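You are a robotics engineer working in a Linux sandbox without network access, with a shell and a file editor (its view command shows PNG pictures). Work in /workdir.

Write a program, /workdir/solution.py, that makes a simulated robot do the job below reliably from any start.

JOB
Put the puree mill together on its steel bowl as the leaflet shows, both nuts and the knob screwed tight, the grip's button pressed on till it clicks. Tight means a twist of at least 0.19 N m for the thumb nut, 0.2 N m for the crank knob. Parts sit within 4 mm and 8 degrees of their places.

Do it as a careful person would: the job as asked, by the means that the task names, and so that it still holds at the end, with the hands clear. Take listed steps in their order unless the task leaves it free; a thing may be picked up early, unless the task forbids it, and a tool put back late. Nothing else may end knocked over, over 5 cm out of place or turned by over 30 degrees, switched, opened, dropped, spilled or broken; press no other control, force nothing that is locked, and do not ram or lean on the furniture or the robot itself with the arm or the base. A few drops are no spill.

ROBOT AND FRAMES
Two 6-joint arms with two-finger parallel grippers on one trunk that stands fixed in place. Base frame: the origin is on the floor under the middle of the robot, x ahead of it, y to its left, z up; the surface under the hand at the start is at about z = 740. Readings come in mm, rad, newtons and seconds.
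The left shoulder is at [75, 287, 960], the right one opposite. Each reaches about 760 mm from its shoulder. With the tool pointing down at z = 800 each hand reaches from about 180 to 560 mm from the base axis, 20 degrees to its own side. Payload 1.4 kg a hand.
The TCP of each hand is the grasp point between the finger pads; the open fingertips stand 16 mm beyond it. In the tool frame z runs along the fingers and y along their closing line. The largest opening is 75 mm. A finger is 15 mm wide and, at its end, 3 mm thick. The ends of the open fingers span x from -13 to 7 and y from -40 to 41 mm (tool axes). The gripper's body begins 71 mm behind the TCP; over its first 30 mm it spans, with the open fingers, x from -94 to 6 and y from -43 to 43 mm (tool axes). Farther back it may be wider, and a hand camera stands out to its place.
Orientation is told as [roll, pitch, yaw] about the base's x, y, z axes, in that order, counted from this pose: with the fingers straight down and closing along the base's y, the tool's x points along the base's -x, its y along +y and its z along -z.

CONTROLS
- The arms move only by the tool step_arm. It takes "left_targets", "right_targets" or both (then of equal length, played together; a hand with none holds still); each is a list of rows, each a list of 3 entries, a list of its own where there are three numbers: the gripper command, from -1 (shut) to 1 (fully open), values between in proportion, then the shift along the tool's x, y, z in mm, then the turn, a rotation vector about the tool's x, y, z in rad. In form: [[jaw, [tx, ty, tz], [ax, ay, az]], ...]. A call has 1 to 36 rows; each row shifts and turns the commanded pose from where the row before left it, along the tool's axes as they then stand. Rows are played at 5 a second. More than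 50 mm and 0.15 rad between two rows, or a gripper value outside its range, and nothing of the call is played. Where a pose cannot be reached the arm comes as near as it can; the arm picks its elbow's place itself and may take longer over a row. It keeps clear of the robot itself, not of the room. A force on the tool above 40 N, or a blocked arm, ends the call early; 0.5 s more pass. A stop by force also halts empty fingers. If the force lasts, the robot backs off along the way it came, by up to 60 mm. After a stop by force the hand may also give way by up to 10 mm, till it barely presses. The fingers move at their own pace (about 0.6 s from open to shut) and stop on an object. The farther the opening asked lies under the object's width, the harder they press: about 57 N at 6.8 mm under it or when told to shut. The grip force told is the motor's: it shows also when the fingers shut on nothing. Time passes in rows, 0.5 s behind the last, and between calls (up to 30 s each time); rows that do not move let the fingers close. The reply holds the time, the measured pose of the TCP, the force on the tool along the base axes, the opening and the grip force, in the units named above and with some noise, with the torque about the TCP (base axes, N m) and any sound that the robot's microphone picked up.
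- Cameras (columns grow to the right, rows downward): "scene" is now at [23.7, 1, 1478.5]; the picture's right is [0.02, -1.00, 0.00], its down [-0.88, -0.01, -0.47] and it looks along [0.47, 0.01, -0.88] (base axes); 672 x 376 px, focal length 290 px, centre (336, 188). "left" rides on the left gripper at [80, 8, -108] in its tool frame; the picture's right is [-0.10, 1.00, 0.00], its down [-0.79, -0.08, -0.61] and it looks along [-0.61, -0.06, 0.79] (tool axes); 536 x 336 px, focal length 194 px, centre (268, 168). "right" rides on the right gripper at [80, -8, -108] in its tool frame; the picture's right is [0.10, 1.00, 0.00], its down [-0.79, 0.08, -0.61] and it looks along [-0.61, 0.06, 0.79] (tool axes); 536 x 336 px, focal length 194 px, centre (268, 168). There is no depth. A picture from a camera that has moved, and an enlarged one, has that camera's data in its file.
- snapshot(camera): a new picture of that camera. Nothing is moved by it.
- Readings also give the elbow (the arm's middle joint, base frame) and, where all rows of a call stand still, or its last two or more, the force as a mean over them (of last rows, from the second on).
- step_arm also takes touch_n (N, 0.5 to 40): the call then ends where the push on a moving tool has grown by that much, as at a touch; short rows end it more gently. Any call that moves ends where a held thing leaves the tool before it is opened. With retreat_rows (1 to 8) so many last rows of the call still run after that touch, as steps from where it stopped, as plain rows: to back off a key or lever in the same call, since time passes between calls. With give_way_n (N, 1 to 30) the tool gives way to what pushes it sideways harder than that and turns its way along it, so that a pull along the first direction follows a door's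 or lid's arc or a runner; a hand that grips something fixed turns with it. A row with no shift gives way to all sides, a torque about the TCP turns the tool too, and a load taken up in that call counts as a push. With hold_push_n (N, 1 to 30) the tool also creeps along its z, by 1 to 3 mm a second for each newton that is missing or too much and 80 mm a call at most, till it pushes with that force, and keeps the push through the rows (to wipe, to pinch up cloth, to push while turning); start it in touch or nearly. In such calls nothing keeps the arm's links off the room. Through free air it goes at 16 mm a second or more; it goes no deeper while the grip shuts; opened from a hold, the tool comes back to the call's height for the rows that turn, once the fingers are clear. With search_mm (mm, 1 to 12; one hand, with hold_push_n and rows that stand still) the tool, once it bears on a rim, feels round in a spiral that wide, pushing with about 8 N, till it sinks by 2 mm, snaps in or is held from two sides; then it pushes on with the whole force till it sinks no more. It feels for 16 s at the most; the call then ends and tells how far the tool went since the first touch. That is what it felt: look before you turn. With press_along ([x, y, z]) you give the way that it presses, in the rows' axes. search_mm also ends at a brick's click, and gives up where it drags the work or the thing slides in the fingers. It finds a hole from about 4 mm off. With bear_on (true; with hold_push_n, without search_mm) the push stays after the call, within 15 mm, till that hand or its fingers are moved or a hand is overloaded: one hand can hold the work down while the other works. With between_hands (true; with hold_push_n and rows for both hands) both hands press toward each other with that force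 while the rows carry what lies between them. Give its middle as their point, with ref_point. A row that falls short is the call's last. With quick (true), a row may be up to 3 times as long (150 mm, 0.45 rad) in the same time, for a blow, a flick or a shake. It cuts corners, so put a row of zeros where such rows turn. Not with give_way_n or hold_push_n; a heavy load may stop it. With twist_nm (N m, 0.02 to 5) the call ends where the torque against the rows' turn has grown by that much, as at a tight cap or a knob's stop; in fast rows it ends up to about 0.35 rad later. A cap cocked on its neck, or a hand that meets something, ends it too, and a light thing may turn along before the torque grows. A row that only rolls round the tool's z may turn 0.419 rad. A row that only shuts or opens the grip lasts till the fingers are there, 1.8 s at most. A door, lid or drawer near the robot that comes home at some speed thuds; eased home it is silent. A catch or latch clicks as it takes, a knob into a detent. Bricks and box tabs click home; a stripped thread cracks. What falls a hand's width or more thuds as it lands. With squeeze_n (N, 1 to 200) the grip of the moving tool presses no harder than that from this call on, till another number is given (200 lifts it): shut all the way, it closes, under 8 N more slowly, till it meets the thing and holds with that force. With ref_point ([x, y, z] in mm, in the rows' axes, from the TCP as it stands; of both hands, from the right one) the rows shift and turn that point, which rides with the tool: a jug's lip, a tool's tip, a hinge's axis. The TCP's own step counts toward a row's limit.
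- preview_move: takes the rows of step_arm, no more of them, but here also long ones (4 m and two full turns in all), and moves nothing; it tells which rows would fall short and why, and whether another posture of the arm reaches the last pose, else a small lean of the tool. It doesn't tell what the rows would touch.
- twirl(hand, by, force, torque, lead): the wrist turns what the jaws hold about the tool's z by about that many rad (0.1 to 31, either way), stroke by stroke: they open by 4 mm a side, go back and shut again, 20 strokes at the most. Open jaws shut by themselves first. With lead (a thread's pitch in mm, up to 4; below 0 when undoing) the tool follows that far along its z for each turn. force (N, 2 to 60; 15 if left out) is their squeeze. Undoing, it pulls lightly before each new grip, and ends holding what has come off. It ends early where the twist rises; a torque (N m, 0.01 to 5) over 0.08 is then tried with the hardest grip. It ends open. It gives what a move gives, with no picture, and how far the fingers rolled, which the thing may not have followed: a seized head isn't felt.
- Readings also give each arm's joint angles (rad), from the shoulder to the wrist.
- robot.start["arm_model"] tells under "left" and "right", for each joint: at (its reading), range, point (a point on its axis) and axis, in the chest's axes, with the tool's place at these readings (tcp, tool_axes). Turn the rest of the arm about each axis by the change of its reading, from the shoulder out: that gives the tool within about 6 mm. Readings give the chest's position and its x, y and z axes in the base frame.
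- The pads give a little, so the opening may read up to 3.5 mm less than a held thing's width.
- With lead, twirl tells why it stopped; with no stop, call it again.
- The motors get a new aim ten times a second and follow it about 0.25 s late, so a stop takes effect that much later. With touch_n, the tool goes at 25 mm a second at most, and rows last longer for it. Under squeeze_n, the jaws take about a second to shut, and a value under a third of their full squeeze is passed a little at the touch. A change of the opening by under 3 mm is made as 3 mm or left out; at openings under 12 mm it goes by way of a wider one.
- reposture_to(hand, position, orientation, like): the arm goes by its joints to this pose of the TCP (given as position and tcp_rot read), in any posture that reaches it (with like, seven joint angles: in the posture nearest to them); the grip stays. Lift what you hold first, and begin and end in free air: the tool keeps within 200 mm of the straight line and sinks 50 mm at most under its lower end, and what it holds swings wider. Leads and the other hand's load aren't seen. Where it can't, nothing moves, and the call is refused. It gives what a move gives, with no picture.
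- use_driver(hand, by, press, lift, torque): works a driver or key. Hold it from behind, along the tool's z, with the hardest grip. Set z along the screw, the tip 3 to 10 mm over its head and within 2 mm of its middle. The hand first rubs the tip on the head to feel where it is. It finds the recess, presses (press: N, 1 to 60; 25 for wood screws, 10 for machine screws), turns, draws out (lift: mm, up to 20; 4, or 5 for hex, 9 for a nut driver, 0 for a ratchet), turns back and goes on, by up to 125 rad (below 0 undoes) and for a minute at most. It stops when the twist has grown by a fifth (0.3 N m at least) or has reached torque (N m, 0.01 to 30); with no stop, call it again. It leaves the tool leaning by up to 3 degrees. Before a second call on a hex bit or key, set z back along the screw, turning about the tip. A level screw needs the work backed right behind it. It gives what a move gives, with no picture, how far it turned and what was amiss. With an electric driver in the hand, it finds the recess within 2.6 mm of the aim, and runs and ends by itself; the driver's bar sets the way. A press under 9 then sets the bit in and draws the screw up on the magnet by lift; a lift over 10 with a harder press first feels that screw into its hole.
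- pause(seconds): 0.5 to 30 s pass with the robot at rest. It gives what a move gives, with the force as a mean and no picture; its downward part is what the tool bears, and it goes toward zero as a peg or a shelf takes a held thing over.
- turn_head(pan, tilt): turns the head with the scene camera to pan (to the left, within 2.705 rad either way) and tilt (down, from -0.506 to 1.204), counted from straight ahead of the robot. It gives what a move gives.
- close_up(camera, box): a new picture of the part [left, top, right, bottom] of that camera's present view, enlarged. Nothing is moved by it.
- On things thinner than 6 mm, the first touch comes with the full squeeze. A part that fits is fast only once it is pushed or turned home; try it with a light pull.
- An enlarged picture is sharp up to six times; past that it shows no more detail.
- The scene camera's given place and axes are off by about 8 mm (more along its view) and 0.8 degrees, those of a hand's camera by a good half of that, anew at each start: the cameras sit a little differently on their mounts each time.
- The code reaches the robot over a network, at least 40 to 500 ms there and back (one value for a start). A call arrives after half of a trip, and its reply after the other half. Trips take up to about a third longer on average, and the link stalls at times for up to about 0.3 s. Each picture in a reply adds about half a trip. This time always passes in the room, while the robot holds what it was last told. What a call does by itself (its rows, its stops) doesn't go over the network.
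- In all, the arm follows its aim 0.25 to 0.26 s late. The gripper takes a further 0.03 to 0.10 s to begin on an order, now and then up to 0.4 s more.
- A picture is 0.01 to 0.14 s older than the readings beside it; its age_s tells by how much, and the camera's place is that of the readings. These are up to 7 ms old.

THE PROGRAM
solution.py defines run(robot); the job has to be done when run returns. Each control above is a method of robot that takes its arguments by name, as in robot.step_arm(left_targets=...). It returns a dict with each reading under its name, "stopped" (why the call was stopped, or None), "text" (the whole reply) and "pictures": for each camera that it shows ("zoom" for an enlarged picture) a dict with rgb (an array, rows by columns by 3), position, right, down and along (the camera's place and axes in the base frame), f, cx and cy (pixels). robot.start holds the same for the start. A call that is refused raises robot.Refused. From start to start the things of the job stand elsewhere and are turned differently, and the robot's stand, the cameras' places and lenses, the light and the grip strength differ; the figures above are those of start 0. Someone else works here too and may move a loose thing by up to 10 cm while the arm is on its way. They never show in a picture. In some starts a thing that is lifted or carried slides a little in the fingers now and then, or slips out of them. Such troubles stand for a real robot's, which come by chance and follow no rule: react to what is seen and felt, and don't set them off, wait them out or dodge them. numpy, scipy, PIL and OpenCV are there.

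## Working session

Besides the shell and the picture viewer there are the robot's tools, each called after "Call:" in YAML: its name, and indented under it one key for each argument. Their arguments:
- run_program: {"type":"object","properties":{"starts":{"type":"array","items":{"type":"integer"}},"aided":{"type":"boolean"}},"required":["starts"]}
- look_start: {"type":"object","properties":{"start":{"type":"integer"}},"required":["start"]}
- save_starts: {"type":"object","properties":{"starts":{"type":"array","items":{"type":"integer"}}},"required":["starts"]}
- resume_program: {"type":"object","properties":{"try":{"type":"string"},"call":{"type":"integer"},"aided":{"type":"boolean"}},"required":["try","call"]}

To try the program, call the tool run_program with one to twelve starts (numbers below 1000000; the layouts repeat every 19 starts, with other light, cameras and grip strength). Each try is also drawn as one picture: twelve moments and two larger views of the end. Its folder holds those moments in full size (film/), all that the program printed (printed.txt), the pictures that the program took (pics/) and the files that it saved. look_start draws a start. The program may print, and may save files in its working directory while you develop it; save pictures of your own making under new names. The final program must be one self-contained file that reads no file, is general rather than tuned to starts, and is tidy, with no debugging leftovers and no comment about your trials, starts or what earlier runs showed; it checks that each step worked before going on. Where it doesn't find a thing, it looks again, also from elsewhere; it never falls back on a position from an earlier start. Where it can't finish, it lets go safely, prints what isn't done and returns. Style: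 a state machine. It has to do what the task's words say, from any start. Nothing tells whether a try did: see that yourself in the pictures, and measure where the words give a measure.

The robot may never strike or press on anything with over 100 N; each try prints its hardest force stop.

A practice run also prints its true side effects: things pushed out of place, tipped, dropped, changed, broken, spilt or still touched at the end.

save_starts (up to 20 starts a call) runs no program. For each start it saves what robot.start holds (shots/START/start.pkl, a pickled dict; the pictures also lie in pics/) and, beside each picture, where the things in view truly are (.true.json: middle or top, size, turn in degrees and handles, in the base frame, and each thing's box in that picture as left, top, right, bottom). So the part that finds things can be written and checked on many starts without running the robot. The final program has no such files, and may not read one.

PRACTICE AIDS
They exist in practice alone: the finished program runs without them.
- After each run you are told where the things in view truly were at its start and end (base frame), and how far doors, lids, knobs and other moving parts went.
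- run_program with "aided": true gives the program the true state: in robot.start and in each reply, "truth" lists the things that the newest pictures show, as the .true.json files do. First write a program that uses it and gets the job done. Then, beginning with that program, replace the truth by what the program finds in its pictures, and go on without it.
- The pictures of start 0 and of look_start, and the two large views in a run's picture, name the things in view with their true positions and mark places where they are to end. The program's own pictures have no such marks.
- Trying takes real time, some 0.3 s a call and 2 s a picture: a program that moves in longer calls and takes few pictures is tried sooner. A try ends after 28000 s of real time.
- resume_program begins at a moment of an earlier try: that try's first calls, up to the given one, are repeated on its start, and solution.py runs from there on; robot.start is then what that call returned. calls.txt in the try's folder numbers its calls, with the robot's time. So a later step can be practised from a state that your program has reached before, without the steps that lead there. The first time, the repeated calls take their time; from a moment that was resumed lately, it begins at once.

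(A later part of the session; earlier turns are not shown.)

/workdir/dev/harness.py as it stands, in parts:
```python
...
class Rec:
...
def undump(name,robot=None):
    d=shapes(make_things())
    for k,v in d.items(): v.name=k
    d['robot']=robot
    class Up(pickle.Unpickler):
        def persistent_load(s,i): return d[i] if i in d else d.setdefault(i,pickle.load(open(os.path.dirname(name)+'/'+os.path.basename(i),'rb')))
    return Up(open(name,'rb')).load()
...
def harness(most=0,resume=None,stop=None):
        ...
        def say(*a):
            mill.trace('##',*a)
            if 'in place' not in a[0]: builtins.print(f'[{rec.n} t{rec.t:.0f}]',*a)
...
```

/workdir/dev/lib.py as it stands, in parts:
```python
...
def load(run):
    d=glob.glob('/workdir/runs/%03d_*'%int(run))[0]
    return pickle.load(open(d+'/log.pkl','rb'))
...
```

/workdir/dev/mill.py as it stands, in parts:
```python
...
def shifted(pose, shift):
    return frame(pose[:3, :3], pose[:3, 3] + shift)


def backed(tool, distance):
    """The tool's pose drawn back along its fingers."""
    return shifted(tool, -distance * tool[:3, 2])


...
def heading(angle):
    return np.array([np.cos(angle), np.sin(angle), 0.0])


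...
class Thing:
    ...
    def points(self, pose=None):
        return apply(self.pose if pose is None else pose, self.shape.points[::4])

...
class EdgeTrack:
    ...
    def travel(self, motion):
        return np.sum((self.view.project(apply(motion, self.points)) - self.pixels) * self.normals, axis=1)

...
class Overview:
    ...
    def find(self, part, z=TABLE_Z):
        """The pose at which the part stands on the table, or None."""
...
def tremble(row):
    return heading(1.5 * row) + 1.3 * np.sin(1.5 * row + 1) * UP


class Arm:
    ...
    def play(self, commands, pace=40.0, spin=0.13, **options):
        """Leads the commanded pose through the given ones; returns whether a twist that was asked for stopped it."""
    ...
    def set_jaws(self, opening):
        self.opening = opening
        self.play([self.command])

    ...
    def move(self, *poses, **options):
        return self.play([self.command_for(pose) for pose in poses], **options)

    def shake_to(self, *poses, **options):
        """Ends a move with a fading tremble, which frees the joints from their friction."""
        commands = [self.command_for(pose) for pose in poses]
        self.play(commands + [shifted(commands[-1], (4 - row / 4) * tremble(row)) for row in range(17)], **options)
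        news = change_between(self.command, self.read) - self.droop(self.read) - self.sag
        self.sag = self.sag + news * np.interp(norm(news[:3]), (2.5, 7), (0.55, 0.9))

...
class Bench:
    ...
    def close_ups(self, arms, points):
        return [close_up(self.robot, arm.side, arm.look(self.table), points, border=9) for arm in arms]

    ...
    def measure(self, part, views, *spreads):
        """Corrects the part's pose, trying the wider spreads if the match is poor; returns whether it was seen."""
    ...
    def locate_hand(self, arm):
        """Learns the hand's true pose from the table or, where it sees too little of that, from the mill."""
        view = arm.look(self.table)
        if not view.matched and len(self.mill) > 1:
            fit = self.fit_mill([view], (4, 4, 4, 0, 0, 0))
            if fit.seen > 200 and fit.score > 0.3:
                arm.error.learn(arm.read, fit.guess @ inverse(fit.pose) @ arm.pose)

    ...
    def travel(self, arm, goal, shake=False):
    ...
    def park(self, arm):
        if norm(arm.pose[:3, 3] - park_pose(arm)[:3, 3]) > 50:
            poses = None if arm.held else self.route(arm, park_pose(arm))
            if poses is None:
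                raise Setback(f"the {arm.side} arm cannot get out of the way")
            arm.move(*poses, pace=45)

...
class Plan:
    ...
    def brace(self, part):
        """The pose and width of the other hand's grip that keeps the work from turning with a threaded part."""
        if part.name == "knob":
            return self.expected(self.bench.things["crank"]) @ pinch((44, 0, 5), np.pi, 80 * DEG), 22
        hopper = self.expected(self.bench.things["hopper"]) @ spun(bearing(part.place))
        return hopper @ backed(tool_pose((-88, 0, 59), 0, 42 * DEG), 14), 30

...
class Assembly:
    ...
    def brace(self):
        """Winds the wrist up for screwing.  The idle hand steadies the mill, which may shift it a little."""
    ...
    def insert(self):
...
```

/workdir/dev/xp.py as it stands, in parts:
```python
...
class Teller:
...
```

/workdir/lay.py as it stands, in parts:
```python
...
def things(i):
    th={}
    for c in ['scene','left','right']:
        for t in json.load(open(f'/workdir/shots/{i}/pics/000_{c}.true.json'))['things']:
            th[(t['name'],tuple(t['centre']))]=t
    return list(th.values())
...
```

```bash
cd /workdir; cat src/90*.py; cat dev/harness.py dev/xp.py; cat solution.py
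```

```text
# ---------------------------------------------------------------- the state machine

State = enum.Enum("State", "CALIBRATE SEARCH CHOOSE RELOCATE FETCH ALIGN BRACE INSERT SCREW PRESS CHECK RECOVER FINISH END")


class Assembly:
    """Each state is the method of its name, which returns the next state."""

    MOST_SETBACKS = 14
    MOST_RELOCATIONS = 30
    MOST_INSERTS = 4

    def __init__(self, robot):
        self.robot = robot
        self.bench = Bench(robot)
        self.plan = self.move = self.seat = None
        self.setbacks = self.relocations = self.inserts = 0
        self.fastened = set()

    def run(self, state=State.CALIBRATE):
        while state is not State.END:
            try:
                state = getattr(self, state.name.lower())()
            except (Setback, self.robot.Refused) as setback:
                print(f"Setback: {setback}.")
                self.setbacks += 1
                if self.setbacks > self.MOST_SETBACKS:
                    state = State.FINISH
                elif state is not State.CALIBRATE:
                    state = State.RECOVER

    def calibrate(self):
        self.bench.adjust_map(self.bench.map_table())
        self.bench.survey()
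        return State.SEARCH

    def search(self):
        """Looks with the hands' cameras for parts that the scene camera doesn't show."""
        bench = self.bench
        for arm, azimuth in itertools.product(bench.arms, (15, -20, -50)):
            missing = [part for part in bench.parts if part.pose is None]
            if missing:
                polar = (400, azimuth * DEG * SIDES[arm.side], 990, -0.4 * SIDES[arm.side], 0, -15 * DEG, 0)
                bench.travel(arm, arm.within_reach(arm.kinematics.from_polar(polar)))
                view = arm.look(bench.table)
                bench.take_stock(Overview(view, [view]), missing)
        if self.bench.next_part and self.bench.next_part.pose is None:
            raise Setback(f"the {self.bench.next_part.name} is nowhere to be seen")
        return State.CHOOSE

    def choose(self):
        if self.bench.next_part is None:
            return State.FINISH
        if self.bench.next_part.pose is None:
            return State.RECOVER
        self.plan = self.plan or Plan(self.bench)
        self.move, mounting = self.plan.next_transfer()
        return State.FETCH if mounting else State.RELOCATE

    def relocate(self):
        _, arm, part, grasp, goal = self.move
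        self.relocations += 1
        if self.relocations > self.MOST_RELOCATIONS:
            return State.FINISH
        self.reach()
        close_on(arm, part, grasp)
        lift(arm, part.hover if part.perched else LIFT)
        set_down(self.bench, arm, goal)
        return State.CHOOSE

    def fetch(self):
        _, arm, part, grasp, self.seat = self.move
        self.inserts = 0
        self.reach()
        offset = part.pose[:3, 3] - self.seat[:3, 3]
        caught = part.catch and norm(offset[:2]) < 4 and abs(offset[2]) < part.catch + 2
        if caught and part.threaded:
            take_brace(self.bench, self.bench.other(arm), *self.plan.brace(part))
        close_on(arm, part, grasp)
        if caught:
            return State.SCREW if part.threaded else State.PRESS
        lift(arm, max(part.hover - offset[2], 10) if part.perched else LIFT)
        if part.host is not None:
            return State.ALIGN
        set_down(self.bench, arm, self.seat)
        return State.CHECK

    def post_watch(self, *visits):
        """Brings the idle hand to where it sees the work from the side; returns whether there is such a place.

        It keeps clear of the working hand, also where that visits the given poses.
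        """
        _, arm, part, grasp, goal = self.move
        poses = [arm.pose, *visits] + [shifted(goal @ grasp, rise * UP) for rise in (0, part.hover, part.hover + 35)]
        if part.threaded and goal[2, 3] > TABLE_Z + 40:
            poses += [self.plan.turning(arm, part, goal, roll) for roll in np.linspace(*self.plan.stroke(part), 7)]
        watcher = self.bench.other(arm)
        for pose in self.plan.watch_poses(watcher, [arm.within_reach(pose) for pose in poses]):
            if norm(change_between(watcher.pose, pose) * (1, 1, 1, 200, 200, 200)) < 20:
                return True
            if way := self.bench.route(watcher, pose):
                watcher.move(*way, pace=45)
                watcher.set_jaws(FULL_OPENING)
                return True
        return False

    def reach(self):
        _, arm, part, grasp, _ = self.move
        if not self.post_watch(*(shifted(part.pose @ grasp, rise * UP) for rise in (0, 80, 160))):
            self.bench.park(self.bench.other(arm))
        reach_for(self.bench, arm, part, grasp)

    def two_views(self, points):
        if not self.post_watch():
            raise Setback("the idle hand has no place to watch from")
        return self.bench.close_ups(self.bench.arms, points)

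    def align(self):
        """Holds the part over its place and measures both with two cameras."""
        bench, (_, arm, part, _, _) = self.bench, self.move
        hover = shifted(self.seat, part.hover * UP) @ inverse(arm.hold)
        if self.inserts:
            arm.shake_to(hover, pace=8)
        else:
            bench.travel(arm, hover, shake=True)
        confirm_hold(arm)
        points = [part.points(arm.pose @ arm.hold), part.points(shifted(self.seat, (part.entry - 15) * UP))]
        views = self.two_views(np.vstack(points))
        if not bench.measure_hold(arm, views) or tilt_of(arm.pose @ arm.hold) > 15 * DEG:
            raise Setback(f"the {part.name} does not lie well in the fingers")
        self.find_seat(views, 0.5)
        return State.BRACE if part.threaded else State.INSERT

    def find_seat(self, views, height_spread):
        part = self.move.part
        spin = yaw_of(self.seat) - yaw_of(self.plan.seat(part))
        spreads = (2, 2, height_spread, 0, 0, 0.02), (7, 7, height_spread, 0, 0, 0.2)
        if not self.bench.measure(self.bench.things[part.host], views, *spreads):
            raise Setback(f"the {part.host} is not seen where it was")
        self.seat = self.plan.seat(part) @ spun(spin)

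    def brace(self):
        """Winds the wrist up for screwing.  The idle hand steadies the mill, which may shift it a little."""
        bench, (_, arm, part, _, _) = self.bench, self.move
        roll = self.plan.stroke(part)[1]
        wind(arm, shifted(self.seat, part.hover * UP), roll)
        self.seat = self.seat @ spun(roll - arm.kinematics.roll(self.seat @ inverse(arm.hold)))
        take_brace(bench, bench.other(arm), *self.plan.brace(part))
        self.find_seat(bench.close_ups([arm], bench.things[part.host].points()), 0)
        return State.INSERT

    def insert(self):
        bench, (_, arm, part, _, _) = self.bench, self.move
        seat = self.seat
        bench.settle(arm, shifted(seat, (part.entry + 4.5) * UP) @ inverse(arm.hold), 1.0)
        home = (lower_disc if part.name == "disc" else work_down)(bench, arm, seat)
        confirm_hold(arm)
        if not home:
            self.inserts += 1
            arm.move(shifted(seat, part.hover * UP) @ inverse(arm.hold), pace=6)
            leave_brace(bench.other(arm))
            if self.inserts == self.MOST_INSERTS:
                raise Setback(f"the {part.name} does not go on")
            return State.ALIGN
        if part.catch:
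            return State.SCREW if part.threaded else State.PRESS
        let_go(arm, self.clear_rise(part))
        part.pose = seat
        return State.CHECK

    @staticmethod
    def clear_rise(part):
        return max(part.hover, part.height + 14) - part.tip_z

    def screw(self):
        _, arm, part, _, _ = self.move
        try:
            print(f"The {part.name} is tightened with {screw_down(self.bench, self.plan, arm):.2f} N m.")
            self.fastened.add(part)
        finally:
            arm.held = part
            let_go(arm, self.clear_rise(part))
        leave_brace(self.bench.other(arm))
        return State.CHECK

    def press(self):
        _, arm, part, _, _ = self.move
        if press_on(arm, self.seat):
            print(f"The {part.name} clicked.")
            self.fastened.add(part)
        let_go(arm, self.clear_rise(part))
        return State.CHECK

    def find_hopper(self, part):
        """Follows the mill, with the part that lies on it, if the work has shifted it."""
        hopper = self.bench.things["hopper"]
        before = hopper.pose
        if not self.bench.measure(hopper, self.two_views(hopper.points()), (2, 2, 0.5, 0, 0, 0.02), (9, 9, 0.5, 0, 0, 0.3)):
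            raise Setback("the hopper is not seen where it was")
        part.pose = shifted(part.pose, apply(hopper.pose @ inverse(before), part.pose[:3, 3]) - part.pose[:3, 3])

    def check(self):
        """Looks whether the part that was let go sits in its place."""
        bench, part = self.bench, self.move.part
        if part.host and part.host != "bowl":
            self.find_hopper(part)
        seat = self.plan.seat(part)
        if part.period == np.pi and abs(wrapped(yaw_of(part.pose) - yaw_of(seat))) > np.pi / 2:
            part.pose = part.pose @ spun(np.pi)
        part.pose = upright(*part.pose[:3, 3], yaw_of(part.pose))
        views = self.two_views(part.points())
        free = np.array([1, 1, 1, 1, 1, 1] if part.host else [1, 1, 0, 0, 0, 0])
        if not bench.measure(part, views, free * (2.5, 2.5, 2.5, 0.015, 0.015, 0.04), free * (6, 6, 6, 0.05, 0.05, 0.08)):
            part.pose = None
            raise Setback(f"the {part.name} is not on the mill")
        offset = part.pose[:3, 3] - seat[:3, 3]
        trace("check", part.name, offset, round(tilt_of(part.pose) / DEG, 1), round(wrapped(yaw_of(part.pose) - yaw_of(seat)) / DEG, 1))
        if norm(offset[:2]) > (6 if part.host else 15) or abs(offset[2]) > 2.2 or tilt_of(part.pose) > 5 * DEG:
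            self.fastened.discard(part)
            raise Setback(f"the {part.name} is not home")
        if part.catch and part not in self.fastened:
            raise Setback(f"the {part.name} is not fast")
        part.pose = upright(*part.pose[:2, 3], seat[2, 3] + offset[2] / 3, yaw_of(part.pose))
        part.mounted = True
        print(f"The {part.name} is in place.")
        return State.CHOOSE

    def free_hands(self):
        """Puts down what is still held and brings both arms out of the way."""
        for arm in self.bench.arms:
            if arm.held and arm.reading("gripper_width") < 2:
                arm.held.pose, arm.held, arm.load = None, None, 0.0
            if arm.held and self.is_on_its_seat(arm):
                let_go(arm, self.clear_rise(arm.held))
        for arm in self.bench.arms:
            leave_brace(arm)
        for arm in self.bench.arms:
            if arm.held:
                self.put_aside(arm)
        for arm in sorted(self.bench.arms, key=lambda one: -abs(one.pose[1, 3])):
            self.bench.park(arm)

    def is_on_its_seat(self, arm):
        offset = (arm.pose @ arm.hold)[:3, 3] - self.plan.seat(arm.held)[:3, 3]
        return arm.held.host and norm(offset[:2]) < 4 and offset[2] < arm.held.entry - 4

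    def put_aside(self, arm):
        part = arm.held
        for spot in self.plan.aside(arm, part):
            goal = min((upright(*spot, yaw=yaw) for yaw in ALL_ROUND),
                       key=lambda pose: abs(arm.kinematics.roll(pose @ inverse(arm.hold))))
            if self.plan.hand_cost(arm, part, goal, inverse(arm.hold)) < np.inf:
                set_down(self.bench, arm, goal)
                return
        raise Setback(f"there is no place to put the {part.name} down")

    def recover(self):
        self.free_hands()
        self.bench.picture_scene()
        self.bench.survey()
        return State.SEARCH

    def finish(self):
        try:
            self.free_hands()
        except (Setback, self.robot.Refused) as setback:
            print(f"The hands may not be clear: {setback}.")
        missing = [part.name for part in self.bench.parts if not part.mounted]
        print(f"Not done: {', '.join(missing)}." if missing else "The mill is assembled.")
        return State.END


def run(robot):
    Assembly(robot).run()
"""Practice harness: logs, overlays, checkpoints."""
from lib import *
import traceback,builtins
NAMES={'mill bowl':'bowl','mill hopper':'hopper','sieve disc':'disc','mill paddle':'paddle','mill spring':'spring','thrust collar':'collar','cross bar':'bar','mill crank':'crank','wooden grip':'grip','grip button':'button','crank knob':'knob','thumb nut':'nut','bar rest':'rest'}
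class Rec:
    def __init__(s,robot,base=0): s.r=robot;s.start=robot.start;s.Refused=robot.Refused;s.n=base;s.t=robot.start['time'];s.log=[];s.truth={};s.note(robot.start)
    def note(s,r):
        if r.get('truth'):
            new={}
            for t in r['truth']: new.setdefault(NAMES.get(t['name'],t['name']),[]).append(t)
            s.truth.update(new)
    def __getattr__(s,n):
        def f(**k):
            r=getattr(s.r,n)(**k);s.n+=1;s.t=r.get('time',s.t);s.note(r)
            s.log.append((s.n,n,k,{a:b for a,b in r.items() if a!='pictures'}))
            if r.get('heard'): mill.trace('HEARD',r['heard'])
            return r
        return f
View.__getstate__=lambda v:{k:x for k,x in v.__dict__.items() if k not in('smooth','edge_cache')}
View.__setstate__=lambda v,d:v.__dict__.update(d,edge_cache={})
def shapes(things): return {**{n:t.shape for n,t in things.items()},'FINGER':FINGER,'PALM':PALM,'TRUNK':TRUNK[0]}
_big={}
def dump(obj,A,name):
    ids={id(s):n for n,s in shapes(A.bench.things).items()};ids[id(A.robot)]='robot'
    for o in (A.bench.table,A.bench.tiles):
        if o is None: continue
        if id(o) not in _big: _big[id(o)]=(o,os.path.abspath(f'ck/big{A.robot.n}_{len(_big)}.pkl'));pickle.dump(o,open(_big[id(o)][1],'wb'))
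        ids[id(o)]=_big[id(o)][1]
    class Pk(pickle.Pickler):
        def persistent_id(s,o): return ids.get(id(o))
    with open(name,'wb') as f: Pk(f).dump(obj)
def undump(name,robot=None):
    d=shapes(make_things())
    for k,v in d.items(): v.name=k
    d['robot']=robot
    class Up(pickle.Unpickler):
        def persistent_load(s,i): return d[i] if i in d else d.setdefault(i,pickle.load(open(os.path.dirname(name)+'/'+os.path.basename(i),'rb')))
    return Up(open(name,'rb')).load()
def rundir(run): return glob.glob('/workdir/runs/%03d_*'%int(run))[0]
def tr(A,name,near):
    ts=A.robot.truth.get(name.split()[-1],[])
    if not ts: return ''
    t=min(ts,key=lambda t:norm(np.array(t['centre'])-near[:3,3]));return f"T{t['centre'][:2]} z{t['foot_top_z']} yaw{t['yaw']} tilt{t['tilt']}"
def harness(most=0,resume=None,stop=None):
    def run(robot):
        os.makedirs('ck',exist_ok=True);rec=Rec(robot);f=open('trace.txt','w',buffering=1)
        mill.trace=lambda *a:builtins.print(f'{rec.n} {rec.t:.0f}',*a,file=f)
        def say(*a):
            mill.trace('##',*a)
            if 'in place' not in a[0]: builtins.print(f'[{rec.n} t{rec.t:.0f}]',*a)
        mill.print=say;state=State.CALIBRATE
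        if resume and rec.t>1:
            rec.n=resume[1];state,A=undump(glob.glob(resume[0]+f'/ck/s{resume[1]:04d}_*.pkl')[0],rec)
        else: A=Assembly(rec)
        Assembly.MOST_SETBACKS=most+A.setbacks
        for st in State:
            if st is State.END: continue
            def wrap(st=st,g=getattr(Assembly,st.name.lower())):
                def h(a):
                    m=a.move;mill.trace('==',st.name,*((m.arm.side,m.part.name) if m and st.name not in('CHOOSE','SEARCH','RECOVER') else ()),
                        *((round(m.cost,1),m.arm.kinematics.to_polar(m.part.pose@m.grasp),m.arm.kinematics.to_polar(m.goal@m.grasp)) if st.name in('FETCH','RELOCATE') else ()))
                    if st.name not in('CALIBRATE',) and not glob.glob(f'ck/s{rec.n:04d}_*'): dump((st,a),a,f'ck/s{rec.n:04d}_{st.name}.pkl')
                    if st is State.FINISH and a.bench.next_part or stop and stop(a,st): return State.END
                    return g(a)
                return h
            setattr(Assembly,st.name.lower(),wrap())
        _init=Fit.__init__;fits=[]
        def init(s,*a,**k): _init(s,*a,**k);fits.append(s);del fits[:-2]
        Fit.__init__=init
        _m,_h=Bench.measure,Bench.measure_hold
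        def measure(b,part,views,*sp):
            before=part.pose;fits.clear();ok=_m(b,part,views,*sp)
            mill.trace('measure',part.name,ok,[(round(float(x.score),2),x.seen) for x in fits],show(change_between(before,part.pose)),part.pose[:3,3],round(yaw_of(part.pose)/DEG,1),tr(A,part.name,part.pose))
            dump(list(fits),A,f'ck/f{rec.n:04d}_{part.name.replace(" ","")}.pkl');return ok
        def measure_hold(b,arm,views):
            before=arm.pose@arm.hold;fits.clear();ok=_h(b,arm,views);now=arm.pose@arm.hold
            mill.trace('hold',arm.held.name,ok,[(round(float(x.score),2),x.seen) for x in fits],show(change_between(before,now)),now[:3,3],round(yaw_of(now)/DEG,1),tr(A,arm.held.name,now))
            dump(list(fits),A,f'ck/f{rec.n:04d}_hold.pkl');return ok
        Bench.measure,Bench.measure_hold=measure,measure_hold
        _l=Arm.look
        def look(arm,table):
            p=arm.pose;v=_l(arm,table);mill.trace('look',arm.side,len(v.matched[0]) if v.matched else 'NOMATCH',show(change_between(p,arm.pose)));return v
        Arm.look=look
        _g=Arm.grips
        def grips(arm,w): r=_g(arm,w);mill.trace('grips',arm.side,r,w,arm.reading('gripper_width'),arm.reading('gripper_force'));return r
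        Arm.grips=grips
        try: A.run(state)
        except Exception: builtins.print(traceback.format_exc()[-900:])
        builtins.print(f'end call {rec.n} t{rec.t:.0f} mounted {len(A.bench.mill)} cpu {time.process_time():.0f}')
        pickle.dump(rec.log,open('log.pkl','wb'))
    return run
from harness import *
def begin(robot,run,call):
    rec=Rec(robot,call);f=open('trace.txt','w',buffering=1)
    mill.trace=lambda *a:print(f'{rec.n} {rec.t:.0f}',*a,file=f)
    st,A=undump(glob.glob(f'/workdir/runs/{run}/ck/s{call:04d}_*.pkl')[0],rec)
    for a in A.bench.arms: a.__dict__.setdefault('brace',None)
    return A
def state(A,*names):
    T=A.robot.truth;return {n:tuple(int(v) for v in(*T[n][0]['centre'],T[n][0]['yaw'],T[n][0]['tilt'])) for n in names}
class Teller:
    def __init__(s,A,*names): s.A,s.names=A,names;s.last=state(A,*names);print(s.last)
    def __call__(s,tag,arm=None):
        now=state(s.A,*s.names);d={n:tuple(int(x) for x in np.subtract(now[n],s.last[n])) for n in now};s.last=now
        print(tag,*([] if arm is None else [np.round(arm.reading('ft_force')).astype(int)]),*[f'{n}{v}'.replace(' ','') for n,v in d.items() if max(map(abs,v))>1],end='; ')
import sys; sys.path.insert(0,'/workdir/dev')
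from xp import *
def run(robot):
    A=begin(robot,'033_start25',289);b=A.bench;L,R=b.arms;H=b.things['hopper'];nut=b.things['left nut']
    say=Teller(A,'hopper','bowl','disc','bar')
    L.move(shifted(L.pose,-24*UP),pace=6);let_go(L,30)
    P=H.pose@tool_pose((17,0,72),np.pi,55*DEG)@frame(position=(-6,0,-16));L.opening=0
    b.travel(L,shifted(P,45*UP),shake=True);b.locate_hand(L);b.settle(L,shifted(P,6*UP),1.3)
    L.hold=frame(position=(6,0,16))
    for f in (3,10,20):
        L.load=-f;L.move(P,pace=6);say(f'press{f}',L);print(show(change_between(P,L.pose)))
    pose,w=A.plan.brace(nut);R.opening=50
    R.shake_to(*R.kinematics.sweep(R.pose,backed(pose,70))[::-2][::-1],backed(pose,40));b.locate_hand(R)
    for i in range(6):
        if say.last['hopper'][4]>3: break
        try:
            R.shake_to(shifted(pose,((-1,0,1.5)[i%3],0,0)));R.set_jaws(0);say('shut',R)
            c=R.command;R.play([shifted(c,(0,0,-5)),shifted(c,(0,0,5)),c],pace=1);say('ud',R)
            R.play([shifted(c,3*tremble(r)) for r in range(25)]+[c]);say('wig',R)
            R.play([shifted(c,6*heading(r*.25)) for r in range(25)]+[c]);say('circ',R)
        except Setback as e: say(str(e)[22:100],R);break
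        R.set_jaws(50);say('open',L);print()
    L.load=0;L.move(shifted(P,5*UP),pace=6);say('off',L)
```

```bash
cd /workdir; cat dev/kicks.py; cat runs/038_start25/printed.txt | head -40; cat runs/037_start25/printed.txt | head -20; python3 - <<'E'
import pickle
L=pickle.load(open('/workdir/runs/034_start25/log.pkl','rb'))
for n,name,k,r in L[-8:]:
    if r.get('truth'):
        print(n,name,[t for t in r['truth'] if 'hopper' in t['name']]);break
E
```

```text
"""kicks.py run/start... : jumps of the bowl and hopper once the bowl is placed"""
import pickle,sys,glob,numpy as np
for a in sys.argv[1:]:
  for d in sorted(glob.glob('/workdir/runs/'+a.replace('/','_start')+'*')):
    L=pickle.load(open(d+'/log.pkl','rb'));st={};since={}
    for l in open(d+'/trace.txt'):
        w=l.split()
        if len(w)>3 and w[2]=='==': st[int(w[0])]=' '.join(w[3:4]+w[5:7]).split(' [')[0]
        if 'is in place' in l: since['mill '+w[4]]=int(w[0])
    last={};out=[]
    for n,name,k,r in L:
        o=[]
        for t in r.get('truth') or []:
            if t['name'] in('mill bowl','mill hopper'):
                v=np.array([*t['centre'],t['yaw'],t['tilt']]);c=v-last.get(t['name'],v);last[t['name']]=v
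                if np.abs(c).max()>1 and n>since.get(t['name'],9999): o.append(t['name'][5]+str(c.astype(int).tolist()).replace(' ',''))
        if o: out.append(f"{n} {st[max(x for x in st if x<n)]} "+' '.join(o))
    print(d[14:],'; '.join(out))
{'hopper': (361, -49, 842, 91, 0), 'bowl': (360, -49, 777, -78, 0), 'disc': (362, -49, 820, -163, 0), 'bar': (362, -49, 869, -89, 0)}
press3 [0 0 4]; [-0.53 -0.17  1.54 -0.16 -0.33 -0.09]
press10 [-3  2 11]; [-1.79 -0.37 -1.33 -0.43  0.65 -0.21]
press20 [-4  9 25]; [-3.29 -0.69 -9.57 -0.79  4.65 -0.08]
shut [0 0 3]; ud [-1 -1  0]; wig [2 2 0] hopper(3,1,0,-1,0) bowl(4,2,0,-3,0) disc(3,1,0,-3,0) bar(3,1,0,-1,0); circ [ 3 -2  2] hopper(0,-2,0,1,0) bowl(0,-2,0,1,0) bar(0,-2,0,1,0); open [-4  9 25]; 
shut [-2  0  1]; ud [0 0 0]; wig [-3 -1 -1];  stopped in row 10 (left hand): the force on the tool passed its limit at 203  [-1  0  0] hopper(-9,-2,5,1,5) bowl(-5,-2,0,0,0) disc(-5,2,-56,0,0) bar(-12,-2,5,1,5); off [ 2 -2 -2]; {'hopper': (361, -49, 842, 91, 0), 'bowl': (360, -49, 777, -78, 0), 'disc': (362, -49, 820, -163, 0)}
Traceback (most recent call last):
  File "solution.py", line 15, in run
    go('down',(0,0,-5),(0,0,-10),(0,0,0))
    ~~^^^^^^^^^^^^^^^^^^^^^^^^^^^^^^^^^^^
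  File "solution.py", line 13, in go
    R.play([shifted(c,d)],pace=1);s=state(A,'hopper','bowl','disc');print(d,np.round(R.reading('position')-p0,1),np.round(R.reading('ft_force')),*[str(v).replace(' ','') for v in s.values()])
    ~~~~~~^^^^^^^^^^^^^^^^^^^^^^^
  File "/workdir/dev/mill.py", line 1174, in play
    raise Setback(f"the {self.side} arm stopped: {stopped or 'out of reach'}")
mill.Setback: the right arm stopped: stopped in row 4 (right hand): the force on the tool passed its limit at 40 N (the readings are from after the stop); the commanded pose is now the measured one
447 snapshot [{'name': 'mill hopper', 'centre': [381.0, -48.0, 849.0], 'size': [200.0, 144.0, 84.0], 'yaw': 92.0, 'tilt': 8, 'foot_top_z': [791.0, 908.0]}]
```

```bash
cd /workdir; cat > solution.py <<'E'
import sys; sys.path.insert(0,'/workdir/dev')
from xp import *
done=set()
def stop(A,st):
    b=A.bench;n=len(b.mill)
    if st is not State.CHOOSE or n not in (2,3,4) or n in done: return False
    done.add(n);L,R=b.arms;nut=b.things['left nut']
    print('STAGE',n);say=Teller(A,*['bowl','hopper','disc'][:n])
    try:
        b.park(L)
        pose,w=A.plan.brace(nut);R.opening=50
        b.travel(R,backed(pose,45),shake=True);b.locate_hand(R)
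        H=b.things['hopper']
        for i in range(5):
            b.measure(H,b.close_ups([R],H.points()),(3,3,0,0,0,.03),(9,9,0,0,0,.2));pose,w=A.plan.brace(nut)
            R.shake_to(shifted(pose,((-1,0,1.5)[i%3],0,0)));R.set_jaws(0);say('s')
            c=R.command;R.play([shifted(c,(0,0,-5)),shifted(c,(0,0,5)),c],pace=1);say('u')
            R.play([shifted(c,3*tremble(r)) for r in range(25)]+[c]);say('w')
            R.play([shifted(c,6*heading(r*.25)) for r in range(25)]+[c]);say('c')
            R.set_jaws(50);say('o');print()
            if say.last['hopper'][4]>3: return True
        R.move(backed(pose,60),pace=12)
        b.measure(H,b.close_ups([R],H.points()),(3,3,0,0,0,.03),(9,9,0,0,0,.2))
    except Setback as e:
        say(str(e)[22:100]);return True
    return n==4
run=harness(most=2,stop=stop)
E
```

```text
(no output)
```

Call:
run_program:
  starts: [25,38,44,57]
  aided: true

```text
start 25: the program ran to its end; ended at 76 s after 44 calls; force stops 0; side effects: none; picture: runs/039_start25/film.png
truly, at the start (base frame, mm): mill bowl middle [546.0, 11.0, 777.0], turned -14.0 degrees; mill hopper middle [568.0, 311.0, 782.0], turned 98.0 degrees; sieve disc middle [576.0, -170.0, 757.0], turned 131.0 degrees; mill paddle middle [582.0, -412.0, 788.0], turned -3.0 degrees; mill spring middle [409.0, 110.0, 747.0], turned -75.0 degrees; thrust collar middle [480.0, -290.0, 743.0], turned 92.0 degrees; cross bar middle [362.0, 207.0, 757.0], turned -91.0 degrees; mill crank middle [341.0, 46.0, 767.0], turned -78.0 degrees; wooden grip middle [369.0, -349.0, 757.0], turned 87.0 degrees; thumb nut middle [387.0, -32.0, 747.0], turned 43.0 degrees; thumb nut middle [454.0, -346.0, 747.0], turned -147.0 degrees; crank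 knob middle [635.0, -292.0, 747.0], turned 54.0 degrees; grip button middle [456.0, -181.0, 747.0], turned 146.0 degrees; bar rest middle [362.0, 207.0, 747.0], turned -91.0 degrees
truly, at the end (base frame, mm): mill bowl middle [546.0, 11.0, 777.0], turned -14.0 degrees; mill hopper middle [568.0, 311.0, 782.0], turned 98.0 degrees; sieve disc middle [576.0, -170.0, 757.0], turned 131.0 degrees; mill paddle middle [582.0, -412.0, 788.0], turned -3.0 degrees; mill spring middle [409.0, 110.0, 747.0], turned -75.0 degrees; thrust collar middle [480.0, -290.0, 743.0], turned 92.0 degrees; cross bar middle [362.0, 207.0, 757.0], turned -91.0 degrees; mill crank middle [341.0, 46.0, 767.0], turned -78.0 degrees; wooden grip middle [369.0, -349.0, 757.0], turned 87.0 degrees; thumb nut middle [387.0, -32.0, 747.0], turned 43.0 degrees; thumb nut middle [454.0, -346.0, 747.0], turned -147.0 degrees; crank knob middle [635.0, -292.0, 747.0], turned 54.0 degrees; grip button middle [456.0, -181.0, 747.0], turned 146.0 degrees
[25 t40] Setback: the right arm stopped: out of reach.
[35 t59] Setback: the right arm stopped: out of reach.
[44 t76] Setback: the right arm stopped: out of reach.
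end call 44 t76 mounted 0 cpu 24

start 38: the program ran to its end; ended at 978 s after 375 calls; force stops 0; side effects: none; picture: runs/039_start38/film.png
truly, at the start (base frame, mm): mill bowl middle [409.0, 15.0, 777.0], turned -110.0 degrees; mill hopper middle [498.0, 348.0, 782.0], turned -159.0 degrees; sieve disc middle [540.0, -158.0, 757.0], turned 81.0 degrees; mill paddle middle [549.0, -321.0, 788.0], turned -41.0 degrees; mill spring middle [216.0, -21.0, 747.0], turned 135.0 degrees; thrust collar middle [404.0, -171.0, 743.0], turned 120.0 degrees; cross bar middle [261.0, 206.0, 757.0], turned -125.0 degrees; mill crank middle [310.0, -121.0, 767.0], turned -83.0 degrees; wooden grip middle [220.0, -223.0, 757.0], turned -119.0 degrees; thumb nut middle [387.0, 147.0, 747.0], turned -9.0 degrees; thumb nut middle [514.0, 171.0, 747.0], turned -157.0 degrees; crank knob middle [233.0, -377.0, 747.0], turned 168.0 degrees; grip button middle [325.0, -198.0, 747.0], turned -38.0 degrees; bar rest middle [261.0, 206.0, 747.0], turned -125.0 degrees
truly, at the end (base frame, mm): mill bowl middle [331.0, -70.0, 777.0], turned -115.0 degrees; mill hopper middle [331.0, -71.0, 842.0], turned 91.0 degrees; sieve disc middle [330.0, -71.0, 820.0], turned 149.0 degrees; mill paddle middle [330.0, -70.0, 854.0], turned 25.0 degrees; thrust collar middle [380.0, -240.0, 743.0], turned 120.0 degrees; cross bar middle [261.0, 206.0, 757.0], turned -125.0 degrees; wooden grip middle [220.0, -223.0, 757.0], turned -119.0 degrees; thumb nut middle [339.0, -315.0, 747.0], turned -65.0 degrees; thumb nut middle [514.0, 171.0, 747.0], turned -157.0 degrees; crank knob middle [233.0, -377.0, 747.0], turned 168.0 degrees; grip button middle [362.0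, -374.0, 747.0], turned -88.0 degrees; bar rest middle [261.0, 206.0, 747.0], turned -125.0 degrees
[90 t203] Setback: the right arm stopped: out of reach.
STAGE 2
{'bowl': (336, -65, 777, -119, 0), 'hopper': (336, -65, 842, 90, 0)}
s; u; w; c; o; 
s; u; w; c; o; 
s; u; w; c; o; 
s; u; w; c; o; 
s; u; w; c; o; 
STAGE 3
{'bowl': (336, -67, 777, -119, 0), 'hopper': (337, -67, 842, 89, 0), 'disc': (337, -67, 820, 144, 0)}
s; u; w; c; o; 
s; u; w; c; o; 
s; u; w; c; o; 
s; u; w; c; o; 
s; u; w; c; o; 
STAGE 4
{'bowl': (336, -68, 777, -118, 0), 'hopper': (337, -69, 842, 90, 0), 'disc': (337, -68, 820, 145, 0)}
s; u; w; c; o; 
s; u; w; c; o; 
s; u bowl(-3,3,0,1,0) hopper(-3,2,1,0,0) disc(-3,1,1,12,0); w; c; o; 
s; u; w; c; o; 
s; u bowl(-2,3,0,1,0) hopper(-3,3,0,1,0) disc(-4,3,0,-8,0); w bowl(0,-3,0,-1,0) hopper(0,-3,0,-1,0) disc(0,-2,0,0,0); c disc(0,-2,-1,0,0); o; 
end call 375 t977 mounted 4 cpu 92

start 44: the program ran to its end; ended at 864 s after 324 calls; force stops 0; side effects: none; picture: runs/039_start44/film.png
truly, at the start (base frame, mm): mill bowl middle [546.0, 11.0, 777.0], turned -14.0 degrees; mill hopper middle [568.0, 311.0, 782.0], turned 98.0 degrees; sieve disc middle [576.0, -170.0, 757.0], turned 131.0 degrees; mill paddle middle [582.0, -412.0, 788.0], turned -3.0 degrees; mill spring middle [409.0, 110.0, 747.0], turned -75.0 degrees; thrust collar middle [480.0, -290.0, 743.0], turned 92.0 degrees; cross bar middle [362.0, 207.0, 757.0], turned -91.0 degrees; mill crank middle [341.0, 46.0, 767.0], turned -78.0 degrees; wooden grip middle [369.0, -349.0, 757.0], turned 87.0 degrees; thumb nut middle [387.0, -32.0, 747.0], turned 43.0 degrees; thumb nut middle [454.0, -346.0, 747.0], turned -147.0 degrees; crank knob middle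 [635.0, -292.0, 747.0], turned 54.0 degrees; grip button middle [456.0, -181.0, 747.0], turned 146.0 degrees; bar rest middle [362.0, 207.0, 747.0], turned -91.0 degrees
truly, at the end (base frame, mm): mill bowl middle [359.0, -53.0, 777.0], turned -72.0 degrees; mill hopper middle [359.0, -54.0, 842.0], turned 94.0 degrees; sieve disc middle [358.0, -54.0, 820.0], turned -168.0 degrees; mill paddle middle [358.0, -54.0, 854.0], turned 64.0 degrees; cross bar middle [362.0, 207.0, 757.0], turned -91.0 degrees; mill crank middle [406.0, 368.0, 767.0], turned -59.0 degrees; wooden grip middle [369.0, -349.0, 757.0], turned 87.0 degrees; thumb nut middle [438.0, 298.0, 747.0], turned 81.0 degrees; thumb nut middle [454.0, -346.0, 747.0], turned -147.0 degrees; crank knob middle [401.0, -284.0, 747.0], turned 48.0 degrees; bar rest middle [362.0, 207.0, 747.0], turned -91.0 degrees
STAGE 2
{'bowl': (361, -49, 777, -78, 0), 'hopper': (362, -48, 842, 91, 0)}
s; u; w; c; o; 
s; u; w; c; o; 
s; u; w hopper(0,2,1,0,0); c hopper(1,-2,-1,0,0); o; 
s; u; w hopper(2,1,0,0,0); c; o; 
s; u; w; c; o; 
STAGE 3
{'bowl': (361, -51, 777, -77, 0), 'hopper': (362, -51, 842, 92, 0), 'disc': (363, -50, 820, -174, 0)}
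s; u; w; c; o; 
s; u bowl(3,4,0,2,0) hopper(2,2,2,0,1) disc(2,1,1,352,1); w bowl(-1,-2,0,0,0); c; o; 
s; u; w; c; o; 
s; u; w; c; o; 
s; u; w; c; o; 
STAGE 4
{'bowl': (362, -51, 777, -73, 0), 'hopper': (363, -52, 842, 92, 0), 'disc': (363, -53, 820, 178, 0)}
s; u; w; c; o; 
s; u; w; c; o; 
s bowl(-3,-1,0,1,0) hopper(-5,-2,2,2,2) disc(-6,-1,2,-346,2); u; w; c; o; 
s; u; w disc(1,2,0,-1,0); c; o; 
s; u; w; c; o; 
end call 324 t862 mounted 4 cpu 57

start 57: the program ran to its end; ended at 843 s after 374 calls; force stops 0; side effects: none; picture: runs/039_start57/film.png
truly, at the start (base frame, mm): mill bowl middle [409.0, 15.0, 777.0], turned -110.0 degrees; mill hopper middle [498.0, 348.0, 782.0], turned -159.0 degrees; sieve disc middle [540.0, -158.0, 757.0], turned 81.0 degrees; mill paddle middle [549.0, -321.0, 788.0], turned -41.0 degrees; mill spring middle [216.0, -21.0, 747.0], turned 135.0 degrees; thrust collar middle [404.0, -171.0, 743.0], turned 120.0 degrees; cross bar middle [261.0, 206.0, 757.0], turned -125.0 degrees; mill crank middle [310.0, -121.0, 767.0], turned -83.0 degrees; wooden grip middle [220.0, -223.0, 757.0], turned -119.0 degrees; thumb nut middle [387.0, 147.0, 747.0], turned -9.0 degrees; thumb nut middle [514.0, 171.0, 747.0], turned -157.0 degrees; crank knob middle [233.0, -377.0, 747.0], turned 168.0 degrees; grip button middle [325.0, -198.0, 747.0], turned -38.0 degrees; bar rest middle [261.0, 206.0, 747.0], turned -125.0 degrees
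truly, at the end (base frame, mm): mill bowl middle [338.0, -70.0, 777.0], turned -116.0 degrees; mill hopper middle [339.0, -71.0, 842.0], turned 95.0 degrees; sieve disc middle [340.0, -70.0, 820.0], turned 158.0 degrees; mill paddle middle [340.0, -70.0, 854.0], turned 45.0 degrees; mill spring middle [445.0, -270.0, 747.0], turned 101.0 degrees; thrust collar middle [382.0, -240.0, 743.0], turned 121.0 degrees; cross bar middle [261.0, 206.0, 757.0], turned -125.0 degrees; mill crank middle [412.0, -321.0, 767.0], turned -60.0 degrees; wooden grip middle [220.0, -223.0, 757.0], turned -119.0 degrees; thumb nut middle [342.0, -314.0, 747.0], turned -65.0 degrees; thumb nut middle [514.0, 171.0, 747.0], turned -157.0 degrees; crank knob middle [371.0, -360.0, 747.0], turned -131.0 degrees; bar rest middle [261.0, 206.0, 747.0], turned -125.0 degrees
STAGE 2
{'bowl': (338, -62, 777, -116, 0), 'hopper': (338, -61, 842, 90, 0)}
s; u; w; c hopper(2,-1,0,0,0); o; 
s; u; w hopper(1,2,0,0,0); c hopper(0,-2,1,0,1); o; 
s; u; w; c hopper(0,-2,1,0,1); o; 
s; u; w; c; o; 
s; u; w; c; o; 
STAGE 3
{'bowl': (338, -63, 777, -115, 0), 'hopper': (339, -64, 842, 91, 0), 'disc': (339, -63, 820, 148, 0)}
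s; u; w; c; o; 
s; u; w; c; o; 
s; u; w; c; o; 
s; u; w disc(1,2,-1,-1,0); c hopper(0,-2,0,1,0) disc(0,-2,1,1,0); o; 
s; u; w; c; o; 
STAGE 4
{'bowl': (337, -66, 777, -114, 0), 'hopper': (338, -66, 842, 93, 0), 'disc': (338, -66, 820, 150, 0)}
s; u bowl(2,-3,0,-3,0) hopper(0,-2,1,1,1) disc(1,-3,1,7,1); w hopper(2,0,0,-1,-1); c; o disc(0,0,-2,0,-1); 
s; u; w; c; o; 
s; u; w; c; o; 
s; u; w; c; o; 
s; u; w; c; o; 
end call 374 t843 mounted 4 cpu 81
```

```bash
cd /workdir; python3 - <<'E'
import pickle
for run in ('039_start25','039_start38'):
  L=pickle.load(open(f'/workdir/runs/{run}/log.pkl','rb'))
  for n,name,k,r in L:
    if 'out of reach' in r['text']:
        print(run,n,name,len(k.get('right_targets',[])),r['text'][:420]);print()
E
head -30 runs/039_start25/trace.txt; head -30 runs/034_start25/trace.txt
```

```text
039_start25 25 step_arm 15 time: 40.0
left_position: [250.0, 400.7, 998.0]
left_tcp_rot: [0.017, -0.01, 0.099]
left_ft_force: [1.2, -1.3, -1.2]
left_wrist_torque: [0.04, 0.01, -0.02]
left_gripper_width: 75.0
left_gripper_force: 0.0
left_joint angles: [-0.414, -0.072, 0.0, 1.822, 1.377, 1.585, -0.314]
left_elbow: [61.1, 300.1, 1222.9]
right_position: [196.6, -188.3, 994.9]
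right_tcp_rot: [-0.009, -0.705, 0.728]
right_ft_force: [1.2, -0.1, 0.2]


039_start25 35 step_arm 25 time: 59.2
left_position: [112.7, 530.4, 999.2]
left_tcp_rot: [0.012, -0.024, 1.312]
left_ft_force: [0.0, -1.2, -0.6]
left_wrist_torque: [0.0, 0.04, -0.01]
left_gripper_width: 75.0
left_gripper_force: 0.1
left_joint angles: [-1.333, 0.009, 0.0, 1.737, 1.372, 1.583, -0.021]
left_elbow: [65.1, 321.9, 1223.9]
right_position: [206.4, -201.0, 990.9]
right_tcp_rot: [-0.005, -0.686, 0.629]
right_ft_force: [1.4, -1.1, 0.4]
r

039_start25 44 step_arm 25 time: 75.8
left_position: [112.7, 530.4, 999.2]
left_tcp_rot: [0.012, -0.024, 1.312]
left_ft_force: [0.4, -1.5, -1.0]
left_wrist_torque: [0.0, -0.05, -0.04]
left_gripper_width: 75.0
left_gripper_force: 0.0
left_joint angles: [-1.333, 0.009, 0.0, 1.737, 1.372, 1.583, -0.021]
left_elbow: [65.1, 321.9, 1223.9]
right_position: [201.2, -194.2, 993.9]
right_tcp_rot: [-0.007, -0.709, 0.689]
right_ft_force: [1.1, 0.0, 1.4]
r

039_start38 90 step_arm 18 time: 203.2
left_position: [164.1, 151.8, 1039.1]
left_tcp_rot: [0.07, -0.73, -1.0]
left_ft_force: [1.9, 0.4, -1.0]
left_wrist_torque: [-0.03, -0.01, -0.07]
left_gripper_width: 75.0
left_gripper_force: 0.2
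left_joint angles: [1.04, -0.826, 0.0, 2.194, 1.045, 1.667, 0.03]
left_elbow: [-27.9, 450.1, 1139.0]
right_position: [196.3, -200.5, 996.1]
right_tcp_rot: [-0.082, -0.674, 0.708]
right_ft_force: [0.9, -0.7, 0.3]
ri

0 0 == CALIBRATE
12 13 look left 444 [ 5.71 -0.95  1.45 -1.12  0.65 -5.57]
13 13 fingers left [ 3.22  1.21  1.24  0.   -0.   -0.  ] 0.9223265363246053
15 15 look left 456 [ 2.38  4.51 -0.79  0.68  0.29 -0.29]
16 15 fingers left [ 0.28  0.01  0.15  0.   -0.   -0.  ] 0.8994073566969754
19 20 look right 329 [  3.73   3.02 -10.44  -0.36  -0.84  -2.84]
20 20 fingers right [-6.94  3.51  7.86  0.   -0.   -0.  ] 0.9172829592929753
22 23 look right 366 [-3.11 -4.7   8.05 -0.53 -0.1   0.03]
23 23 fingers right [ 0.18 -0.06  0.13 -0.   -0.   -0.  ] 0.9134063471032806
24 26 likely leaflet [0.46, 0.39]
24 26 find leaflet [(0.72, 251)]
24 26 likely hopper [0.63, 0.34]
24 26 find hopper [(0.63, 1287), (0.14, 1266)]
24 26 likely bar [1.31]
24 26 find bar [(0.76, 708)]
24 26 likely bowl [1.21, 0.6, 0.5, -0.07]
24 26 find bowl [(0.51, 688)]
24 26 likely disc [1.33, 1.09, -0.1]
24 26 find disc [(0.73, 409), (0.3, 409)]
24 26 likely leaflet [0.47, 0.39]
24 26 find leaflet [(0.82, 251)]
24 26 likely hopper [0.64, 0.36]
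24 26 find hopper [(0.73, 1288), (0.17, 1266)]
24 26 likely bar [1.38]
24 26 find bar [(0.82, 707)]
24 26 likely bowl [1.23, 0.62, 0.51, -0.07]
24 26 find bowl [(0.64, 688), (0.1, 900)]
24 26 likely disc [1.36, 1.11, -0.09]
24 26 find disc [(0.78, 408), (0.32, 409)]
24 26 likely paddle [1.22, -0.06]
289 517 == ALIGN left left nut
291 526 grips left True 26 24.4 54.1
292 526 look left 219 [ 0.12 -0.04 -0.78  0.11 -0.01 -0.04]
294 526 look right 61 [-0.49 -0.21 -0.15  0.06 -0.09 -0.03]
295 526 hold left nut True [(0.69, 257)] [ 0.07 -0.29 -0.29  0.17 -0.16  0.01] [362.75  35.86 897.57] -59.6 T[360.0, 36.0] z[897.0, 911.0] yaw-10.0 tilt1
295 526 measure hopper True [(0.64, 721)] [ 0.27  0.1   0.49  0.    0.   -0.3 ] [362.63 -49.12 800.37] 90.0 T[361.0, -49.0] z[800.0, 884.0] yaw91.0 tilt0
295 526 == BRACE left left nut
298 537 look right 78 [-0.03  0.29  1.39 -0.02 -0.1  -0.05]
300 542 look right 78 [-0.03 -0.05 -0.44 -0.1  -0.05  0.01]
300 542 settle [-0.13  0.16 -0.71 -0.   -0.   -0.  ]
301 543 grips right True 30 29.5 53.9
302 543 look left 207 [-0.52 -0.28 -1.2  -0.11  0.07 -0.11]
303 543 measure hopper True [(0.89, 338)] [-0.03 -0.11 -0.    0.    0.    0.1 ] [362.6  -49.23 800.37] 90.1 T[361.0, -49.0] z[800.0, 884.0] yaw91.0 tilt0
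303 543 == INSERT left left nut
305 548 look left 195 [ 0.72  0.21  0.04  0.07 -0.08  0.14]
305 548 settle [ 0.59  0.35 -0.7   0.   -0.    0.  ]
306 552 down 3.8 11.1
307 552 look left 193 [-0.41 -0.29  0.74 -0.1  -0.1  -0.02]
307 552 stuck 11.8
310 560 look left 194 [-0.51 -0.64 -0.29 -0.01  0.06 -0.13]
310 560 stuck 11.7
313 572 down 2.6 5.7
313 572 grips left True 26 24.4 53.3
313 572 == SCREW left left nut
315 577 stroke 0 False -1.79 0.07 24.4 33.2 None
317 578 look left 135 [ 0.59  0.67 -1.58 -0.13  0.02  0.17]
319 580 look left 174 [-1.19 -0.99 -0.36 -0.06 -0.07 -0.25]
321 580 look right 75 [ 1.21  1.72 -0.03 -0.09 -0.27 -0.06]
322 580 measure left nut True [(0.63, 403)] [ 1.54  1.31 -0.46 -0.   -0.    0.  ] [365.1   37.91 877.07] 0.0 T[362.0, 38.0] z[877.0, 891.0] yaw-65.0 tilt0
322 580 nut [2.71 1.14 4.69] [-3.12 -2.92 18.69]
```

```bash
cd /workdir; python3 - <<'E'
import pickle,sys
sys.path.insert(0,'dev')
from harness import *
for run in ('039_start25','039_start38'):
  L=pickle.load(open(f'/workdir/runs/{run}/log.pkl','rb'))
  for n,name,k,r in L:
    if 'out of reach' in r['text']:
        t=r['text'];print(run,n,r['right_joint angles'],t[t.find('chest axes')+75:][:600].replace('\n',' | '));print()
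st,A=undump(sorted(glob.glob('/workdir/runs/039_start25/ck/s*'))[0])
print(A.bench.arms[1].kinematics.limits.T)
# all watch-like poses reached without complaint
rows=[]
for d in glob.glob('/workdir/runs/03[2349]_*'):
    try: L=pickle.load(open(d+'/log.pkl','rb'))
    except Exception: continue
    for n,name,k,r in L:
        for s in ('left','right'):
            if s+'_targets' in k and r[s+'_joint angles'][1]<-0.7: rows.append((round(r[s+'_joint angles'][1],2),d[14:],n,s,r[s+'_joint angles'],r[s+'_position'],'out of reach' in r['text']))
for x in sorted(rows)[:16]: print(x)
E
```

```text
039_start25 25 [0.67, -0.89, 0.0, 2.377, 0.949, 1.543, -0.044] ilt: [0.0, 1.049]

039_start25 35 [0.578, -0.871, 0.0, 2.381, 0.948, 1.545, -0.038] ilt: [0.0, 1.049]

039_start25 44 [0.621, -0.894, 0.0, 2.382, 0.944, 1.534, -0.052] ilt: [0.0, 1.049]

039_start38 90 [0.714, -0.887, 0.0, 2.358, 0.998, 1.656, 0.003] ilt: [0.002, 1.052]

[[-2.58 -1.54  0.03 -1.54  0.03 -2.06]
 [ 3.02  2.06  3.05  1.54  3.11  2.06]]
(-1.0, '033_start29', 60, 'right', [0.538, -0.998, 0.0, 2.3, 1.148, 1.403, -0.124], [166.3, -210.7, 1014.1], False)
(-1.0, '033_start29', 61, 'right', [0.539, -0.998, 0.0, 2.3, 1.148, 1.405, -0.122], [166.5, -210.8, 1014.1], False)
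(-0.99, '033_start29', 43, 'right', [0.562, -0.995, 0.0, 2.306, 1.143, 1.429, -0.108], [167.0, -210.6, 1012.0], False)
(-0.99, '033_start29', 44, 'right', [0.564, -0.995, 0.0, 2.306, 1.143, 1.433, -0.101], [166.9, -210.5, 1012.0], False)
(-0.99, '033_start29', 78, 'right', [0.559, -0.991, 0.0, 2.293, 1.148, 1.428, -0.106], [167.2, -210.5, 1015.1], False)
(-0.99, '033_start29', 79, 'right', [0.559, -0.991, 0.0, 2.293, 1.148, 1.428, -0.106], [167.0, -210.5, 1015.2], False)
(-0.98, '033_start25', 96, 'right', [0.674, -0.981, 0.0, 2.313, 1.08, 1.534, -0.058], [176.1, -202.7, 1014.4], False)
(-0.98, '033_start25', 97, 'right', [0.677, -0.983, 0.0, 2.314, 1.08, 1.536, -0.054], [175.8, -202.5, 1014.3], False)
(-0.98, '033_start25', 124, 'right', [0.679, -0.981, 0.0, 2.311, 1.084, 1.539, -0.049], [175.7, -202.6, 1015.0], False)
(-0.96, '039_start44', 94, 'right', [0.695, -0.962, 0.0, 2.323, 1.051, 1.55, -0.045], [180.5, -197.6, 1012.5], False)
(-0.96, '039_start44', 95, 'right', [0.696, -0.962, 0.0, 2.321, 1.054, 1.552, -0.045], [180.1, -197.6, 1012.7], False)
(-0.96, '039_start57', 127, 'right', [0.674, -0.962, 0.0, 2.314, 1.117, 1.578, -0.086], [176.4, -213.4, 1007.4], False)
(-0.96, '039_start57', 128, 'right', [0.672, -0.962, 0.0, 2.314, 1.117, 1.58, -0.086], [176.6, -213.7, 1007.3], False)
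(-0.9, '039_start38', 100, 'right', [0.696, -0.902, 0.0, 2.36, 1.019, 1.604, -0.051], [190.2, -201.4, 995.0], False)
(-0.9, '039_start38', 101, 'right', [0.698, -0.902, 0.0, 2.358, 1.019, 1.607, -0.044], [190.3, -201.2, 995.2], False)
(-0.9, '039_start38', 126, 'right', [0.696, -0.902, 0.0, 2.358, 1.019, 1.607, -0.044], [190.4, -201.5, 995.1], False)
```

```bash
cd /workdir; python3 - <<'E'
import pickle,sys,glob,re
for d in sorted(glob.glob('/workdir/runs/0[23]*')):
  try: L=pickle.load(open(d+'/log.pkl','rb'))
  except Exception: continue
  for x in L:
    try: n,name,k,r=x
    except Exception: break
    if isinstance(r,dict) and 'out of reach' in r.get('text',''):
        print(d[14:],n,[l for l in r['text'].split('\n') if 'out of reach' in l],r['stopped'])
E
```

```text
039_start25 25 ["right hand out of reach, approached as far as the arm can: row 15 (row 15: the arm would meet the robot's body; short by 4.0 mm and 0.017 rad)"] None
039_start25 35 ["right hand out of reach, approached as far as the arm can: row 24 (row 24: the arm would meet the robot's body; short by 6.0 mm and 0.035 rad)"] None
039_start25 44 ["right hand out of reach, approached as far as the arm can: row 25 (row 25: the arm would meet the robot's body; short by 9.0 mm and 0.052 rad)"] None
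039_start38 90 ["right hand out of reach, approached as far as the arm can: row 18 (row 18: the arm would meet the robot's body; short by 6.0 mm and 0.052 rad)"] None
```

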